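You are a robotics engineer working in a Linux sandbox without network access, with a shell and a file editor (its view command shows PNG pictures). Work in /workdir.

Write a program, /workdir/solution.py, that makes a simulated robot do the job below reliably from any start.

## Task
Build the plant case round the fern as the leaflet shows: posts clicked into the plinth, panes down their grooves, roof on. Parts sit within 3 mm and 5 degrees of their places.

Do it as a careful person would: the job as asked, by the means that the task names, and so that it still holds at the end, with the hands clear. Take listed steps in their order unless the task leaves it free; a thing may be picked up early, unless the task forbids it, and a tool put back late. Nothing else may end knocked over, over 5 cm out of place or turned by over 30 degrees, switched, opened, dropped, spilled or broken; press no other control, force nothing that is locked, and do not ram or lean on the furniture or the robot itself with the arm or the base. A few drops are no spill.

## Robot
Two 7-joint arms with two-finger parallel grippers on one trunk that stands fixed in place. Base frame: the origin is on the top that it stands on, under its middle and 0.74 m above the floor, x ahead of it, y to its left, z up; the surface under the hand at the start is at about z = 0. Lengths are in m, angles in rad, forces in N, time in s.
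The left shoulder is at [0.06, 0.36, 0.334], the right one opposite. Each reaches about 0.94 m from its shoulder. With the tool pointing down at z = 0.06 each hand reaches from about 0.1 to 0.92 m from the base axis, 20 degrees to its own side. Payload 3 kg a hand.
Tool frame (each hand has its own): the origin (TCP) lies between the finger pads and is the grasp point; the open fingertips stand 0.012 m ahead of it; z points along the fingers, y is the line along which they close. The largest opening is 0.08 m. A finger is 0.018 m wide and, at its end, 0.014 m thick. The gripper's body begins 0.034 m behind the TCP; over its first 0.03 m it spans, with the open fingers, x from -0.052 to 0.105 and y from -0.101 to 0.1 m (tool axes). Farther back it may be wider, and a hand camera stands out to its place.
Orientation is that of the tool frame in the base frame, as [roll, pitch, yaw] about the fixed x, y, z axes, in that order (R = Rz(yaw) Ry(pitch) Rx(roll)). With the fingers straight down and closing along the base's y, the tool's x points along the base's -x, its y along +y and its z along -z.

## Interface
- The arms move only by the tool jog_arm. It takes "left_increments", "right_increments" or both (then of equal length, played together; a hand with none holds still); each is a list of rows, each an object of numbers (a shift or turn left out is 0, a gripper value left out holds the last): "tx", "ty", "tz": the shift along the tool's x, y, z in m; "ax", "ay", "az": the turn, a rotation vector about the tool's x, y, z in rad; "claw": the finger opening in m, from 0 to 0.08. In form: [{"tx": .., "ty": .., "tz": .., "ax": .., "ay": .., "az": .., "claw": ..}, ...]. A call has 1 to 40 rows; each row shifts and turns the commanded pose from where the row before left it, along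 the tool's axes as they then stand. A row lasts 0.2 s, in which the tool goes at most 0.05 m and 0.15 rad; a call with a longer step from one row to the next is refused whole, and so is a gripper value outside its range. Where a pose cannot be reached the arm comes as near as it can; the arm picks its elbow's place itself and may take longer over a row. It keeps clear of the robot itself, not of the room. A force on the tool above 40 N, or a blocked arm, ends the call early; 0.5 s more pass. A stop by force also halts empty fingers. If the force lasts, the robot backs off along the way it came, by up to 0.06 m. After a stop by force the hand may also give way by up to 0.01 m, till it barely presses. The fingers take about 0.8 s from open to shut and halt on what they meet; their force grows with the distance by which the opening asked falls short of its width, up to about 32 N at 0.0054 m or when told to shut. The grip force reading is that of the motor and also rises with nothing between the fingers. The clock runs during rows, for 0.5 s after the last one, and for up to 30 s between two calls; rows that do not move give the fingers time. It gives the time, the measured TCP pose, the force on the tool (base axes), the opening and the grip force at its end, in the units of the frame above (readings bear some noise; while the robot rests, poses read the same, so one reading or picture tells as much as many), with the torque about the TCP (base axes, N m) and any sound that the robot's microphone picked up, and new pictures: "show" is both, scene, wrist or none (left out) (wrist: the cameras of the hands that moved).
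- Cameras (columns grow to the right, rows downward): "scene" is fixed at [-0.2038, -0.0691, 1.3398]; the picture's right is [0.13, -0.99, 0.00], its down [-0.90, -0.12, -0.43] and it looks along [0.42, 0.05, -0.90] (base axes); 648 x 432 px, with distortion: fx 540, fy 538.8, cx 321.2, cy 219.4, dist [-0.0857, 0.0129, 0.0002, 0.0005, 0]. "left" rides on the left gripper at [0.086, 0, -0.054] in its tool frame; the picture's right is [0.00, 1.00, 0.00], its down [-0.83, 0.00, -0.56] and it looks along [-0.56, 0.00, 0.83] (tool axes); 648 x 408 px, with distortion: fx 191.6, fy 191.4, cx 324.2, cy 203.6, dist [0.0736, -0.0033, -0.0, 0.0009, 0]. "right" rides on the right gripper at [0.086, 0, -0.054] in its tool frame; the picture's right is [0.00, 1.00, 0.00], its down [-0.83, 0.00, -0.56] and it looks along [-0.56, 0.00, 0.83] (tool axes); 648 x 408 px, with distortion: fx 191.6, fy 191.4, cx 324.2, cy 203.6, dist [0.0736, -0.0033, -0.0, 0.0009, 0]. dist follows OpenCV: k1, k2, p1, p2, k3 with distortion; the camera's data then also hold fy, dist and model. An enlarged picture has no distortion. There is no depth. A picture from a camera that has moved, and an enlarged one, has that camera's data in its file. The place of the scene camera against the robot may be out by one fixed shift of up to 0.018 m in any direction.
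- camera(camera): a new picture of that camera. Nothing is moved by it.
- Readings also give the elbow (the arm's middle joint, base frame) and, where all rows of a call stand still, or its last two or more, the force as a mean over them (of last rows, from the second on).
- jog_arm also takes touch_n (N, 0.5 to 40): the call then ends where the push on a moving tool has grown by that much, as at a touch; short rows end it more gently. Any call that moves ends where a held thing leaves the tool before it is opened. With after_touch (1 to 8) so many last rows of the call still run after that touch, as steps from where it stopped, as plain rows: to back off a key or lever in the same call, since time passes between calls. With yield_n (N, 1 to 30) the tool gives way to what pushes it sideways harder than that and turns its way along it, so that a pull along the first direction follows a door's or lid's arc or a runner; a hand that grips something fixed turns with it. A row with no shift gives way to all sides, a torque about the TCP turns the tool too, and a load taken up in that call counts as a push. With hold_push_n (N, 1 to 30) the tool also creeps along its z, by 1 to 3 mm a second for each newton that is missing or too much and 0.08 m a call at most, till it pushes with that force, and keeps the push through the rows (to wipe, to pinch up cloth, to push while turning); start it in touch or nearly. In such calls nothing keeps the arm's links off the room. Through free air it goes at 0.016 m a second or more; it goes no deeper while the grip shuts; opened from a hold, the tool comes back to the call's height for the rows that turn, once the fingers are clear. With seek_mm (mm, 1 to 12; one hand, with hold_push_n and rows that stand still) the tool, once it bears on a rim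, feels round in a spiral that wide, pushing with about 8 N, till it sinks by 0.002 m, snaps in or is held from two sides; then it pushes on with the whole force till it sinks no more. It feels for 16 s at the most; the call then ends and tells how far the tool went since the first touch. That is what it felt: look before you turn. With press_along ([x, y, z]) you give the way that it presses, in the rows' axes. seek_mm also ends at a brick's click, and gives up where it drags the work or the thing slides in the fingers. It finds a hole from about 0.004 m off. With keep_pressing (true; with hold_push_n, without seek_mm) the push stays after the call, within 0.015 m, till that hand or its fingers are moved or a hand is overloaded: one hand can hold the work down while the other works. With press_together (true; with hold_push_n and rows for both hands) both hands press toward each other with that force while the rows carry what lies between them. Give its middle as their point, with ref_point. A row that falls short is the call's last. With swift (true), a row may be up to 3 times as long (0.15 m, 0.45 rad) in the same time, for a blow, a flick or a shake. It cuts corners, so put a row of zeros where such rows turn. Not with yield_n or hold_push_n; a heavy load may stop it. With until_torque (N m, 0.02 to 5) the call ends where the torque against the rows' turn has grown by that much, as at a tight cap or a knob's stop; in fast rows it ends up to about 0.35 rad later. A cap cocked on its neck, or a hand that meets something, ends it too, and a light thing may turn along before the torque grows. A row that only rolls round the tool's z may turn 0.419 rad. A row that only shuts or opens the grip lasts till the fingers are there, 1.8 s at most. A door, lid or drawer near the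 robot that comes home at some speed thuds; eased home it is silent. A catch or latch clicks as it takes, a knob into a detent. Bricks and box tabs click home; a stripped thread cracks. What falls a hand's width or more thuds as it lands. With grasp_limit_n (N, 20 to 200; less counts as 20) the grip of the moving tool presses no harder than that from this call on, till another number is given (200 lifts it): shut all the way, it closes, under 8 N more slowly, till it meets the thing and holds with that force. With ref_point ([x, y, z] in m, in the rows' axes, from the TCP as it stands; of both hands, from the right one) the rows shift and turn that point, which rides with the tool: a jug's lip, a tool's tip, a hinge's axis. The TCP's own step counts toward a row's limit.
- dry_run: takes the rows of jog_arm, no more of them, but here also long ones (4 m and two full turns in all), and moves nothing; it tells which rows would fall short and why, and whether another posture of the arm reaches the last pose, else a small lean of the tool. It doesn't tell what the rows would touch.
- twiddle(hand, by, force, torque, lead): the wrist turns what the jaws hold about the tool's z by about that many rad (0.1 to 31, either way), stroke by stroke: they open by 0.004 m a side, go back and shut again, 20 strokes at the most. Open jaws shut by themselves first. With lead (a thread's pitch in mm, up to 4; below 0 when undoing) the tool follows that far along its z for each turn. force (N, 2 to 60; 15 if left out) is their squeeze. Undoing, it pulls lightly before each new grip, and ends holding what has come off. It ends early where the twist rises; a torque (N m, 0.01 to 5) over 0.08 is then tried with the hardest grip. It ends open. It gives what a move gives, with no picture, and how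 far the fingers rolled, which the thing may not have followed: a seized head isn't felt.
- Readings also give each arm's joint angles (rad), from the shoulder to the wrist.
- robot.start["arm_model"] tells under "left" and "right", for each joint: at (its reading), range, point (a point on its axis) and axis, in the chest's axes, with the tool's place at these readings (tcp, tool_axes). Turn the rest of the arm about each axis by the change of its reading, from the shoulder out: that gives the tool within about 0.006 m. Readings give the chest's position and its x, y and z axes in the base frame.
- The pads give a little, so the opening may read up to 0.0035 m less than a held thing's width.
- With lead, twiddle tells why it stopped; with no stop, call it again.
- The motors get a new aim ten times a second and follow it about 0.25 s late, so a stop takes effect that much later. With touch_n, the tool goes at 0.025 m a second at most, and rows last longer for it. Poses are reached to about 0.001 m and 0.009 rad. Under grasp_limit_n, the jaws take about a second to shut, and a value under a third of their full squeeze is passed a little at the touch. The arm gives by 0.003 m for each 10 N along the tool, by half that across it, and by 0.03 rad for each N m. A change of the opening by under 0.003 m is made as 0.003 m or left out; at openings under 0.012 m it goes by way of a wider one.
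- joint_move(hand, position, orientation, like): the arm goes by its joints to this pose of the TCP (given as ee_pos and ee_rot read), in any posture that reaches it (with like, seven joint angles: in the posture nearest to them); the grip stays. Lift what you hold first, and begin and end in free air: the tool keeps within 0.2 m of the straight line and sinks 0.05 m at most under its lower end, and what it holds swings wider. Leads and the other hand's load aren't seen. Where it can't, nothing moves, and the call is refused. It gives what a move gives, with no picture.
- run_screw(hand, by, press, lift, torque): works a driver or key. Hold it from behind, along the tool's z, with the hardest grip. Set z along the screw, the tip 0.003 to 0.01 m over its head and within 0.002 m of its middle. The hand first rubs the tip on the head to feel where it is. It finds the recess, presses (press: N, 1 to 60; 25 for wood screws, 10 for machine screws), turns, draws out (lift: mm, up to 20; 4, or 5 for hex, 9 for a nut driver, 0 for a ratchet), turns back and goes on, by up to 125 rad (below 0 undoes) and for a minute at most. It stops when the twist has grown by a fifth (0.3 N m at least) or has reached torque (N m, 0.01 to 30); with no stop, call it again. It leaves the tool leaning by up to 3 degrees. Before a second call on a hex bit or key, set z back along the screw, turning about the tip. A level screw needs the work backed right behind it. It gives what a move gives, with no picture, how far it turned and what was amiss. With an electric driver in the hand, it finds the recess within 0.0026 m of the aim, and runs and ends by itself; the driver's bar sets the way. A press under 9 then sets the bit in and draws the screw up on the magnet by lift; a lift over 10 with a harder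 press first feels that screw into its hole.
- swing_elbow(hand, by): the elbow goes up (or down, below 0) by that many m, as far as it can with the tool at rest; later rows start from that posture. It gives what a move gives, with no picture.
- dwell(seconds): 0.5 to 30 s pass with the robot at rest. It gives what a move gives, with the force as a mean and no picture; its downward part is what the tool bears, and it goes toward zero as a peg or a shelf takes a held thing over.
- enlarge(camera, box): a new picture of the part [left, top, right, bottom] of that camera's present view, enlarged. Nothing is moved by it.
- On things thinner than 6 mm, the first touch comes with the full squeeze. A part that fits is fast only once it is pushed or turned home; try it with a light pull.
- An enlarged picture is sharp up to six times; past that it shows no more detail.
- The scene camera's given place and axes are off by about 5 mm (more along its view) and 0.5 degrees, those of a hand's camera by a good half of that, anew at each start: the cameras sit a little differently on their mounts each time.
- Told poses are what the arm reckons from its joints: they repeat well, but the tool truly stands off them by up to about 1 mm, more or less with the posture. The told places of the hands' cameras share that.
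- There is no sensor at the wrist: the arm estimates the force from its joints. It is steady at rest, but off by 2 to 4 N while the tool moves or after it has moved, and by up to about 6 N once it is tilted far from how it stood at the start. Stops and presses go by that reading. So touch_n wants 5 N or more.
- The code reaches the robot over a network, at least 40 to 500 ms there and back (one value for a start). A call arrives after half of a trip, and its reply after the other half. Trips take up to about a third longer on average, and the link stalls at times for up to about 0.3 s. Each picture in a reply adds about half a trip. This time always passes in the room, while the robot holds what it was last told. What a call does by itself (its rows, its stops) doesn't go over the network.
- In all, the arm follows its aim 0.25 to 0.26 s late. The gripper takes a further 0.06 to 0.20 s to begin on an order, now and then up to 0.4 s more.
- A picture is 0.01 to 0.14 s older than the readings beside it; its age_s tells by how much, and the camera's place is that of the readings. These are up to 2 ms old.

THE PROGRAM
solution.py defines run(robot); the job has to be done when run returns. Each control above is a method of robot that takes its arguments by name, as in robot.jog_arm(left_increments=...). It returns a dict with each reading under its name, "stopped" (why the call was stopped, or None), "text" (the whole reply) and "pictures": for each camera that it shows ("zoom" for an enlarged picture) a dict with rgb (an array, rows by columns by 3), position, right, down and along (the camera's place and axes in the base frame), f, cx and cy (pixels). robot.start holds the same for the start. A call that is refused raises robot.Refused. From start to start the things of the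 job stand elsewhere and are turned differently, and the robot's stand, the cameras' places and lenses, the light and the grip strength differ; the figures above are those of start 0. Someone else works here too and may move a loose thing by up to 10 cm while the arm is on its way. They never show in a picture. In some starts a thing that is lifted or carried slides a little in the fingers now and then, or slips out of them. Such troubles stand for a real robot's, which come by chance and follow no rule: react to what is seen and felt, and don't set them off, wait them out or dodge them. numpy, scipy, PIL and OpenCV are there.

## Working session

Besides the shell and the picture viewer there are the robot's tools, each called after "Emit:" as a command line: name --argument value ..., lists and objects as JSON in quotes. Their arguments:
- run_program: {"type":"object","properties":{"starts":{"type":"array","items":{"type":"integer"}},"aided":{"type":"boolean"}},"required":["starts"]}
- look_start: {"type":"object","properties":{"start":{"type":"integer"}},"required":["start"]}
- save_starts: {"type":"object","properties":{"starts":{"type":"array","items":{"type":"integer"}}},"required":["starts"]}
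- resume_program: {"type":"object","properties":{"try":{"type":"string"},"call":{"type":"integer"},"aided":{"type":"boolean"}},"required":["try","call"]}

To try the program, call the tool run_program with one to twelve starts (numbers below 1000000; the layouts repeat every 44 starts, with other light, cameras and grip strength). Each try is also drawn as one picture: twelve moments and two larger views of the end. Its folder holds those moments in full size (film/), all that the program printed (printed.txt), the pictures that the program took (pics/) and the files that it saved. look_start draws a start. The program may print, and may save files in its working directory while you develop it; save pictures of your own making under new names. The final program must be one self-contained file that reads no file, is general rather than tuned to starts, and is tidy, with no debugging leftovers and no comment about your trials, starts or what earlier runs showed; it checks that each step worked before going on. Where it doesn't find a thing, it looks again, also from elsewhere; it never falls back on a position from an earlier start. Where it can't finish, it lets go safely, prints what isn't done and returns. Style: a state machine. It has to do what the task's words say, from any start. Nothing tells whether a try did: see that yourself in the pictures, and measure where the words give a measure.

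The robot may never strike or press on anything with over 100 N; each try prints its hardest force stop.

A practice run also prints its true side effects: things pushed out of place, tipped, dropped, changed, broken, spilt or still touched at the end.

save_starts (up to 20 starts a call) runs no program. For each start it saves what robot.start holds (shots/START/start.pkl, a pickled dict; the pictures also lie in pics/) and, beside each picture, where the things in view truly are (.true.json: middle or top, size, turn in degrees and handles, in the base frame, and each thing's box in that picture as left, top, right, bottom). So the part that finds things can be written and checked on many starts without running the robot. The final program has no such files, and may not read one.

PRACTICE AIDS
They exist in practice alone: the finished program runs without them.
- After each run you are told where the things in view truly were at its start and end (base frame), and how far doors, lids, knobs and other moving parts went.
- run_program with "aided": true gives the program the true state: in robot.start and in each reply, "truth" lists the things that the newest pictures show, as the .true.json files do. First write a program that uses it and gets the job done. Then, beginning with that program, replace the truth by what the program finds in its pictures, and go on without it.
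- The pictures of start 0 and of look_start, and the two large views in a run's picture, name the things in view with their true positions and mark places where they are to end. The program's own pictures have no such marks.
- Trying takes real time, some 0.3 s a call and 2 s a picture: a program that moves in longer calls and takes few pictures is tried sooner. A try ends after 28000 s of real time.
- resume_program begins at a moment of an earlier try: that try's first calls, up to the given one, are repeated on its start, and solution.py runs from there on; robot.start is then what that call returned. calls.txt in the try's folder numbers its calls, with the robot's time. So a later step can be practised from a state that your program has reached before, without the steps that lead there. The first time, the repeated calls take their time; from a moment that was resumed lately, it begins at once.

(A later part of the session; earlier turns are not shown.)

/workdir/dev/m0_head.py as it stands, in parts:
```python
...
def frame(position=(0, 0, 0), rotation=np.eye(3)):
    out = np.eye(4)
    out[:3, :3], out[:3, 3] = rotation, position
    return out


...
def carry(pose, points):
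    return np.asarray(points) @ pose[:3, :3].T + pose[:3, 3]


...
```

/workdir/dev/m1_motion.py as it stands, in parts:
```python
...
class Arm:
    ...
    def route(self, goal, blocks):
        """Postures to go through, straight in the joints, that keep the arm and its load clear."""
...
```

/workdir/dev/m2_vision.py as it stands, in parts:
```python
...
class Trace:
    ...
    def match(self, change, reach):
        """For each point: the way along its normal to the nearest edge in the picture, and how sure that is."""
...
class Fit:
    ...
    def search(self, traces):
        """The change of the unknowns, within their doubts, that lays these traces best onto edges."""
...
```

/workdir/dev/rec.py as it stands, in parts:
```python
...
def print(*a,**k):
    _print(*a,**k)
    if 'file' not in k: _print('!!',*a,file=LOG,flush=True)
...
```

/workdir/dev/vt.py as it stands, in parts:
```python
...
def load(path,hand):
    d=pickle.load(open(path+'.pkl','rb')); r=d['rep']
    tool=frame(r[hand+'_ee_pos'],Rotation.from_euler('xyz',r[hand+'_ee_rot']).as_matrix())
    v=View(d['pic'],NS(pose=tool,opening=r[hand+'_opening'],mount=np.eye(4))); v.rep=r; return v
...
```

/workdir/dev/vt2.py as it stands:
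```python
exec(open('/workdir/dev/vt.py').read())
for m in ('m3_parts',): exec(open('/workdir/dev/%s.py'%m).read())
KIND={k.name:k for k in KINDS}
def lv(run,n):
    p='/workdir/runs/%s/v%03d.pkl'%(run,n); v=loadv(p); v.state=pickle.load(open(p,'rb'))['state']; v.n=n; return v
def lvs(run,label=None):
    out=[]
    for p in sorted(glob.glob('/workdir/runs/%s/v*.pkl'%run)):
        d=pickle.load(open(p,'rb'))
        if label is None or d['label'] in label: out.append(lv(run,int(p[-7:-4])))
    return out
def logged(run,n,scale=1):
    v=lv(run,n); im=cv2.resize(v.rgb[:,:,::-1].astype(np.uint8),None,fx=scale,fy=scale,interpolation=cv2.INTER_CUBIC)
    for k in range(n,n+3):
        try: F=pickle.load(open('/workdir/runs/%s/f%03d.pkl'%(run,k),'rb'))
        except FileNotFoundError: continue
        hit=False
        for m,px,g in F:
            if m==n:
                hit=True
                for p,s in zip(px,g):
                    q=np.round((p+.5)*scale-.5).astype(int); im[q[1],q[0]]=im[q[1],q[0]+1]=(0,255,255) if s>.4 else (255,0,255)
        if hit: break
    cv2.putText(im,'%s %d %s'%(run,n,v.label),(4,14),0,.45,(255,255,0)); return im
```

View /workdir/runs/020_start24/film.png

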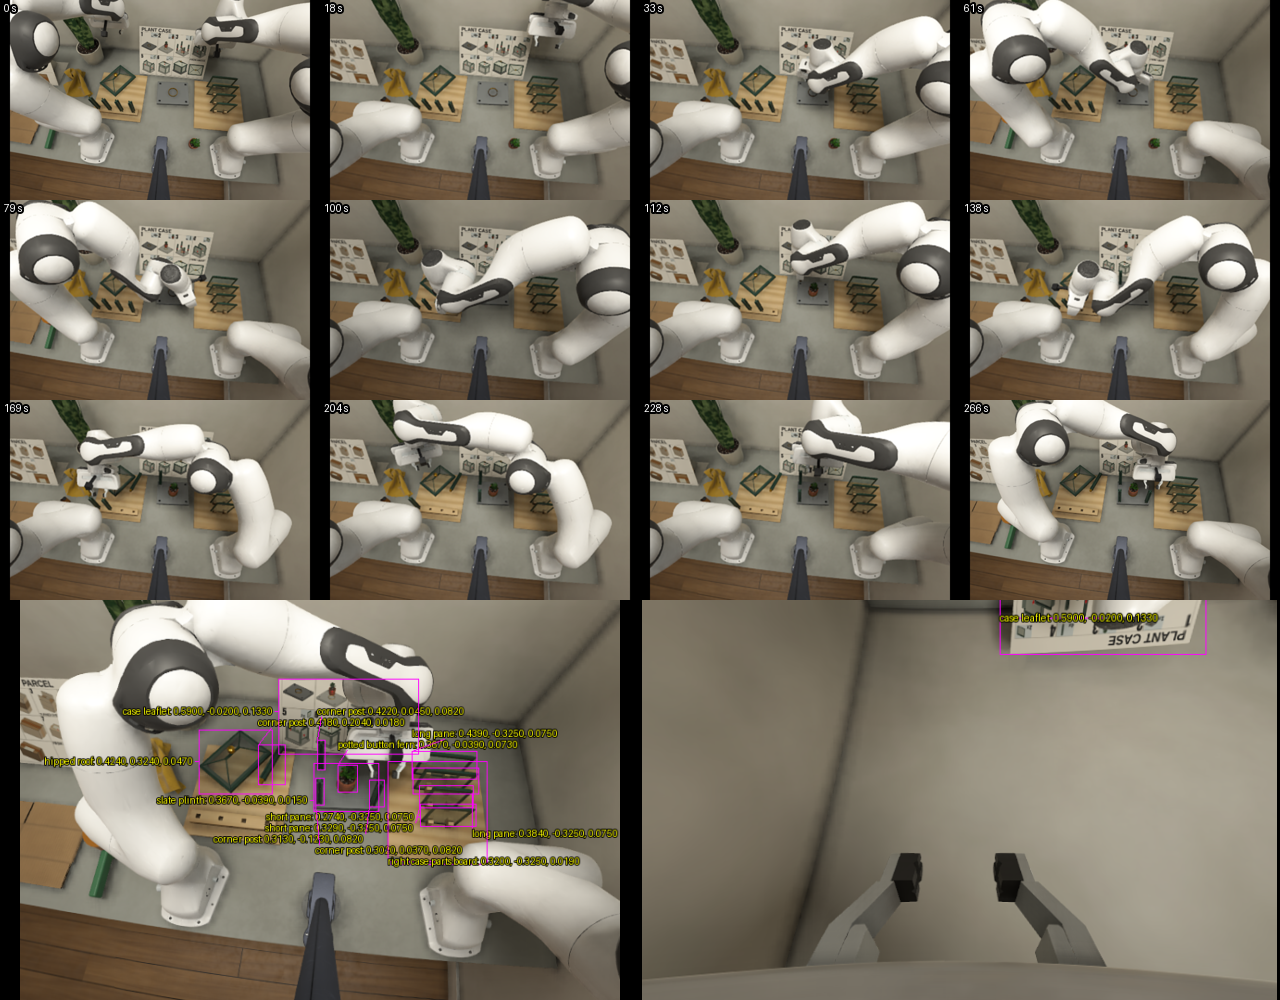

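```bash
cd /workdir
cat > /tmp/t.py <<'E'
import re,sys,ast
for l in open('/workdir/runs/020_start20/log.txt'):
    m=re.search(r'F (\[.*?\])',l)
    if m and (max(map(abs,ast.literal_eval(m[1])))>4.5 or 'limit' in l or 'HEARD' in l and 'snap' not in l) : print(l[:230].rstrip())
exec(open('/workdir/dev/vt2.py').read())
last=None
for p in sorted(glob.glob('/workdir/runs/020_start20/v*.pkl')):
    d=pickle.load(open(p,'rb')); r=d['rep']
    f=[t['centre'] for t in r.get('truth',[]) if 'fern' in t['name']]
    e=r['right_elbow']
    if e[1]<-.5 or (f and f!=last): print(p[-7:-4],d['label'],'elbow',e,r['right_joint angles'],f)
    if f: last=f
E
python3 /tmp/t.py | head -40
```

```text
118 click jog right t 182.5 [0.335, 0.0118, 0.1419] [-3.139, -0.44, 0.536] F [-1.5, 0.4, -5.5] o 0.018 {'touch_n': 18, 'e': '-1.2 0.2 14.7'} stopped in row 5 (right hand): the force on the tool changed by as much as was asked HEAR
143 click jog right t 216.1 [0.1994, -0.0672, 0.1429] [3.136, -0.778, -2.602] F [1.9, 3.0, -6.6] o 0.018 {'touch_n': 18, 'e': '0.6 1.5 14.7'} stopped in row 5 (right hand): the force on the tool changed by as much as was asked HEA
198 lower jog right t 296.4 [0.2683, -0.0276, 0.1456] [-3.138, 0.0, 0.527] F [-1.3, -0.7, 5.2] o 0.0081 {'touch_n': 6, 'e': '0.1 0.1 4.3'} stopped in row 37 (right hand): the force on the tool changed by as much as was asked
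320 line_up jog right t 435.6 [0.3173, -0.1033, 0.2539] [-2.308, -0.424, 0.689] F [1.6, -7.4, 3.2] o 0.0081 {'e': '-0.7 3.3 -0.9'} stopped in row 1 (right hand): the arm was blocked (forearm on something outside)
321 lower jog right t 437.5 [0.3203, -0.1038, 0.245] [-2.319, -0.419, 0.688] F [2.6, -6.5, 3.1] o 0.0081 {'touch_n': 6, 'e': '4.3 1.5 136.1'} stopped in row 3 (right hand): the arm was blocked
325 line_up jog right t 442.3 [0.3133, -0.1018, 0.2561] [-2.326, -0.436, 0.693] F [2.1, -5.8, 0.6] o 0.0081 {'e': '6.2 13.0 -6.2'} stopped in row 1 (right hand): the arm was blocked (forearm on something outside)
329 line_up jog right t 445.7 [0.31, -0.1023, 0.2563] [-2.33, -0.436, 0.697] F [1.0, -7.2, 2.8] o 0.0081 {'e': '3.5 10.6 -4.8'} stopped in row 1 (right hand): the arm was blocked (forearm on something outside)
334 line_up jog right t 450.0 [0.3064, -0.1021, 0.257] [-2.336, -0.436, 0.707] F [2.0, -7.5, 0.5] o 0.0081 {'e': '0.7 5.9 -2.4'} stopped in row 1 (right hand): the arm was blocked (forearm on something outside)
337 line_up jog right t 453.9 [0.3091, -0.0987, 0.2542] [-2.326, -0.445, 0.705] F [2.2, -6.2, 2.3] o 0.0081 {'e': '-3.8 1.8 3.8'} stopped in row 1 (right hand): the arm was blocked (forearm on something outside)
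338 line_up jog right t 454.7 [0.3141, -0.0958, 0.2508] [-2.317, -0.436, 0.703] F [4.9, -8.3, 11.4] o 0.0081 {'e': '3.4 -3.2 3.9'}
351 line_up jog right t 469.0 [0.3085, -0.0939, 0.2559] [-2.321, -0.473, 0.693] F [1.1, -5.0, 3.4] o 0.0081 {'e': '-3.1 19.5 -8.9'} stopped in row 2 (right hand): the arm was blocked (forearm on something outside)
355 line_up jog right t 472.5 [0.3119, -0.0893, 0.2567] [-2.321, -0.48, 0.689] F [2.0, -5.6, 1.9] o 0.0081 {'e': '-7.4 21.9 -0.2'} stopped in row 2 (right hand): the arm was blocked (forearm on something outside)
356 line_up jog right t 473.3 [0.3199, -0.0881, 0.25] [-2.313, -0.469, 0.689] F [4.6, -8.3, 12.8] o 0.0081 {'e': '2.9 -2.9 4.2'}
357 lower jog right t 474.4 [0.3212, -0.0885, 0.2483] [-2.316, -0.468, 0.695] F [2.9, -5.2, 4.0] o 0.0081 {'touch_n': 6, 'e': '4.2 -3.3 152.7'} stopped in row 3 (right hand): the arm was blocked (forearm on something outside)
005 survey elbow [-0.0811, -0.3609, 0.6291] [0.005, -0.702, -0.002, 1.702, 0.0, 1.496, -0.002] [[0.22, -0.283, 0.06]]
046 line_up elbow [0.2611, -0.239, 0.5609] [0.428, 0.557, 0.335, 2.077, 0.072, 1.573, 0.246] [[0.297, -0.08, 0.11]]
048 line_up elbow [0.272, -0.2319, 0.547] [0.436, 0.614, 0.323, 2.063, 0.056, 1.531, 0.246] [[0.297, -0.08, 0.086]]
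053 check elbow [0.2852, -0.225, 0.529] [0.445, 0.686, 0.311, 1.864, 0.038, 1.66, 0.255] [[0.299, -0.08, 0.073]]
251 line_up elbow [-0.019, -0.418, 0.6461] [0.609, -0.56, -0.026, 2.737, 0.365, 0.983, -3.424] [[0.298, -0.078, 0.073]]
281 line_up elbow [0.0341, -0.5051, 0.6259] [1.072, -0.66, -0.593, 2.838, 0.354, 0.827, -3.599] [[0.298, -0.078, 0.073]]
282 line_up elbow [0.0341, -0.5051, 0.6259] [1.072, -0.66, -0.593, 2.838, 0.354, 0.827, -3.599] [[0.298, -0.078, 0.073]]
287 line_up elbow [0.1251, -0.599, 0.547] [1.524, -0.939, -1.157, 2.854, -0.29, 0.71, -3.185] [[0.305, -0.155, 0.049]]
288 line_up elbow [0.1251, -0.599, 0.547] [1.524, -0.939, -1.157, 2.854, -0.29, 0.71, -3.185] [[0.305, -0.155, 0.049]]
291 line_up elbow [0.1011, -0.6018, 0.5488] [1.44, -0.956, -1.061, 2.885, -0.187, 0.738, -3.245] [[0.305, -0.155, 0.049]]
292 line_up elbow [0.1011, -0.6018, 0.5488] [1.44, -0.956, -1.061, 2.885, -0.187, 0.738, -3.245] [[0.305, -0.155, 0.049]]
295 line_up elbow [0.0941, -0.598, 0.555] [1.41, -0.932, -1.049, 2.915, -0.096, 0.686, -3.349] [[0.305, -0.155, 0.049]]
296 line_up elbow [0.0941, -0.598, 0.555] [1.41, -0.932, -1.049, 2.915, -0.096, 0.686, -3.349] [[0.305, -0.155, 0.049]]
299 line_up elbow [0.0919, -0.6, 0.5531] [1.403, -0.941, -1.061, 2.939, -0.075, 0.637, -3.396] [[0.305, -0.155, 0.049]]
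300 line_up elbow [0.0919, -0.6, 0.5531] [1.403, -0.941, -1.061, 2.939, -0.075, 0.637, -3.396] [[0.305, -0.155, 0.049]]
305 line_up elbow [0.1219, -0.6089, 0.536] [1.508, -0.97, -1.222, 2.939, -0.222, 0.557, -3.355] [[0.305, -0.155, 0.049]]
306 line_up elbow [0.1219, -0.6089, 0.536] [1.508, -0.97, -1.222, 2.939, -0.222, 0.557, -3.355] [[0.305, -0.155, 0.049]]
309 line_up elbow [0.11, -0.6101, 0.5381] [1.468, -0.983, -1.136, 2.941, -0.169, 0.595, -3.346] [[0.305, -0.155, 0.049]]
310 line_up elbow [0.11, -0.6101, 0.5381] [1.468, -0.983, -1.136, 2.941, -0.169, 0.595, -3.346] [[0.305, -0.155, 0.049]]
313 line_up elbow [0.1089, -0.6089, 0.5389] [1.463, -0.974, -1.152, 2.943, -0.103, 0.592, -3.426] [[0.305, -0.155, 0.049]]
314 line_up elbow [0.1089, -0.6089, 0.5389] [1.463, -0.974, -1.152, 2.943, -0.103, 0.592, -3.426] [[0.305, -0.155, 0.049]]
317 line_up elbow [0.102, -0.598, 0.553] [1.433, -0.923, -1.117, 2.944, 0.086, 0.583, -3.59] [[0.305, -0.155, 0.049]]
318 line_up elbow [0.102, -0.598, 0.553] [1.433, -0.923, -1.117, 2.944, 0.086, 0.583, -3.59] [[0.305, -0.155, 0.049]]
323 line_up elbow [0.1249, -0.601, 0.544] [1.52, -0.937, -1.215, 2.941, 0.058, 0.508, -3.623] [[0.305, -0.155, 0.049]]
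324 line_up elbow [0.1249, -0.601, 0.544] [1.52, -0.937, -1.215, 2.941, 0.058, 0.508, -3.623] [[0.305, -0.155, 0.049]]
327 line_up elbow [0.1171, -0.6101, 0.5372] [1.489, -0.974, -1.192, 2.969, 0.023, 0.497, -3.59] [[0.305, -0.155, 0.049]]
```

```bash
cd /workdir && cat > tools/slides.py <<'E'
#!/usr/bin/env python3
# slides.py RUNGLOB: true in-hand offset (tool axes, mm) at first line_up picture of each held part
exec(open('/workdir/dev/vt2.py').read())
NM={'fern':'potted button fern','post':'corner post','roof':'hipped roof','long pane':'long pane','short pane':'short pane'}
for run in sorted(glob.glob('/workdir/runs/'+sys.argv[1])):
    out=[]; prev=None
    for p in sorted(glob.glob(run+'/v*.pkl')):
        d=pickle.load(open(p,'rb'))
        if d['label']=='line_up' and prev!='line_up' and d['state']['part']:
            n,pose,held=d['state']['part']; r=d['rep']; h=d['hand']; k=KIND[n]
            tool=frame(r[h+'_ee_pos'],Rotation.from_euler('xyz',r[h+'_ee_rot']).as_matrix()); c=carry(tool@pose,[0,0,k.size[2]/2])
            T=[t for t in r.get('truth',[]) if t['name']==NM[n]]
            if T:
                t=min(T,key=lambda t:np.linalg.norm(t['centre']-c)); e=(t['centre']-c)@tool[:3,:3]*1000
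                out.append('%s%s:%s/%d'%(n[:2],p[-7:-4],','.join('%.0f'%x for x in e),t['tilt']))
        prev=d['label']
    print(run[14:],' '.join(out))
E
python3 tools/slides.py '020_*'
cat > /tmp/t.py <<'E'
import re,glob,numpy as np
A=[]
for f in glob.glob('/workdir/runs/020_*/log.txt'):
    if '20/' in f: continue
    prev=None
    for l in open(f):
        m=re.match(r"\d+ (\w+) (jog|joi) (\w+) t \S+ \[(.*?)\].*'e': '(.*?)'",l)
        if not m: continue
        e=np.array(m[5].split(),float)[:2]; p=np.array(m[4].split(','),float)*1000
        if prev and m[1] in('line_up','lower') and m[2]=='jog' and np.abs(e).max()<3: A.append((*prev[0],*e,*(p-prev[1]),m[1]=='lower',m[3]=='left'))
        prev=(e,p)
A=np.array(A); d=np.linalg.norm(A[:,4:7],axis=1)
for name,s in (('tiny',d<2),('small lat',(d>=2)&(d<25)&(A[:,7]==0)),('lower short',(A[:,7]==1)&(d<12)&(A[:,6]<0)),('lower long',(A[:,7]==1)&(d>12)&(A[:,6]<0))):
    a=A[s]; print(name,len(a),'sd',a[:,2:4].std(0).round(2),'mean',a[:,2:4].mean(0).round(2),'corr prev',[np.corrcoef(a[:,k],a[:,2+k])[0,1].round(2) for k in (0,1)],'corr move',[np.corrcoef(a[:,4+k],a[:,2+k])[0,1].round(2) for k in (0,1)])
E
python3 /tmp/t.py
```

```text
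020_start0 
020_start1 fe055:1,-1,-0/0 po075:1,0,0/0 po099:0,-1,1/1 po125:-0,-0,0/1 po150:2,-0,0/0 lo176:-2,0,1/0 lo200:-1,-0,1/0 sh228:1,0,2/0 sh315:0,-0,1/0 sh335:0,-0,1/0
020_start16 fe043:0,-0,-1/0 po062:1,-1,-1/1 po089:-0,-1,-0/0 po110:0,-0,1/0 po135:-0,-0,2/1 lo162:0,-0,1/0 lo229:-1,0,1/0 sh267:-2,-1,1/0 sh290:-2,0,1/0 ro315:-0,0,0/0
020_start20 fe046:1,0,1/1 po067:-1,-0,0/1 po092:2,-0,1/0 po134:-0,0,1/0 po160:-1,-0,0/0 lo187:0,0,-0/0 lo215:-0,0,1/0
020_start24 fe044:-1,0,-2/0 po065:2,-0,-1/1 po111:-1,0,0/1 po168:-1,-0,0/1
020_start28 fe045:0,1,-1/0 po064:-2,-1,-1/0 po088:-2,-1,-1/0 po112:-15,0,16/0 po155:1,-0,0/0 lo184:0,0,2/1 lo309:-1,0,1/0 lo331:0,-0,1/0
020_start33 fe109:1,-0,0/0 po130:-0,0,0/0 po155:-1,0,0/1 po178:2,0,1/0 po200:1,-1,0/0 lo225:-1,1,1/0 lo250:-1,0,-0/0 sh281:-0,-0,1/0 sh303:-1,-0,2/0 ro324:0,-1,-1/0
020_start37 fe045:1,-0,-1/0 po065:-0,0,0/0 po091:-1,1,-1/0 po128:-1,0,1/1 po152:-1,1,-1/1 lo178:2,0,0/0 lo321:-3,-2,6/13 lo343:2,-2,5/15
020_start4 
020_start41 fe043:0,-0,-0/0 po061:-0,0,-0/0 po087:1,-0,0/0 po108:1,0,-0/0 po133:-1,0,1/1 lo160:-0,0,2/0 lo184:1,-0,1/0 sh210:-1,0,2/0 sh240:-1,1,1/0 sh337:-3,-0,1/3 sh355:-2,-1,0/3
tiny 194 sd [0.75 0.58] mean [-0.3  -0.03] corr prev [np.float64(0.87), np.float64(0.79)] corr move [np.float64(-0.02), np.float64(0.14)]
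small lat 162 sd [0.76 0.67] mean [-0.16 -0.12] corr prev [np.float64(0.79), np.float64(0.76)] corr move [np.float64(0.04), np.float64(0.11)]
lower short 23 sd [1.02 0.74] mean [-0.03 -0.16] corr prev [np.float64(0.95), np.float64(0.86)] corr move [np.float64(-0.18), np.float64(-0.03)]
lower long 73 sd [0.62 0.71] mean [-0.04  0.05] corr prev [np.float64(0.59), np.float64(0.72)] corr move [np.float64(0.41), np.float64(0.72)]
```

```bash
cd /workdir; ls; wc -l dev/*.py; cat build.sh
```

```text
__pycache__
build.sh
dev
pics
runs
shots
solution.py
start0
tools
view
    69 dev/base.py
    35 dev/ex1.py
    27 dev/ex2.py
    57 dev/ex3.py
    26 dev/ex4.py
    43 dev/ex5.py
    59 dev/ex6.py
    42 dev/ex7.py
    32 dev/ex8.py
    42 dev/exjob.py
    23 dev/fake.py
    24 dev/fake2.py
    27 dev/kin0.py
    80 dev/m0_head.py
   312 dev/m1_motion.py
   365 dev/m2_vision.py
   127 dev/m2b_find.py
   123 dev/m3_parts.py
   435 dev/m4_job.py
    78 dev/rec.py
    24 dev/t_fern.py
    33 dev/t_fern2.py
    29 dev/t_pane.py
    11 dev/t_plan.py
    28 dev/t_post.py
    26 dev/t_roof.py
    51 dev/vt.py
    24 dev/vt2.py
  2252 total
#!/bin/bash
# build.sh dev [RUN CALL] -> solution.py with recorder (resuming from a snapshot) ; build.sh final -> tidy
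cd /workdir
if [ "$1" = final ]; then
  cat dev/m0_head.py dev/m1_motion.py dev/m2_vision.py dev/m2b_find.py dev/m3_parts.py dev/m4_job.py | python3 tools/strip.py > solution.py
else
  cat dev/m0_head.py dev/m1_motion.py dev/m2_vision.py dev/m2b_find.py dev/m3_parts.py dev/m4_job.py dev/rec.py > solution.py
  [ -n "$2" ] && echo "RESUME=('$2',$3)" >> solution.py
fi
python3 -m py_compile solution.py && wc -l solution.py
```

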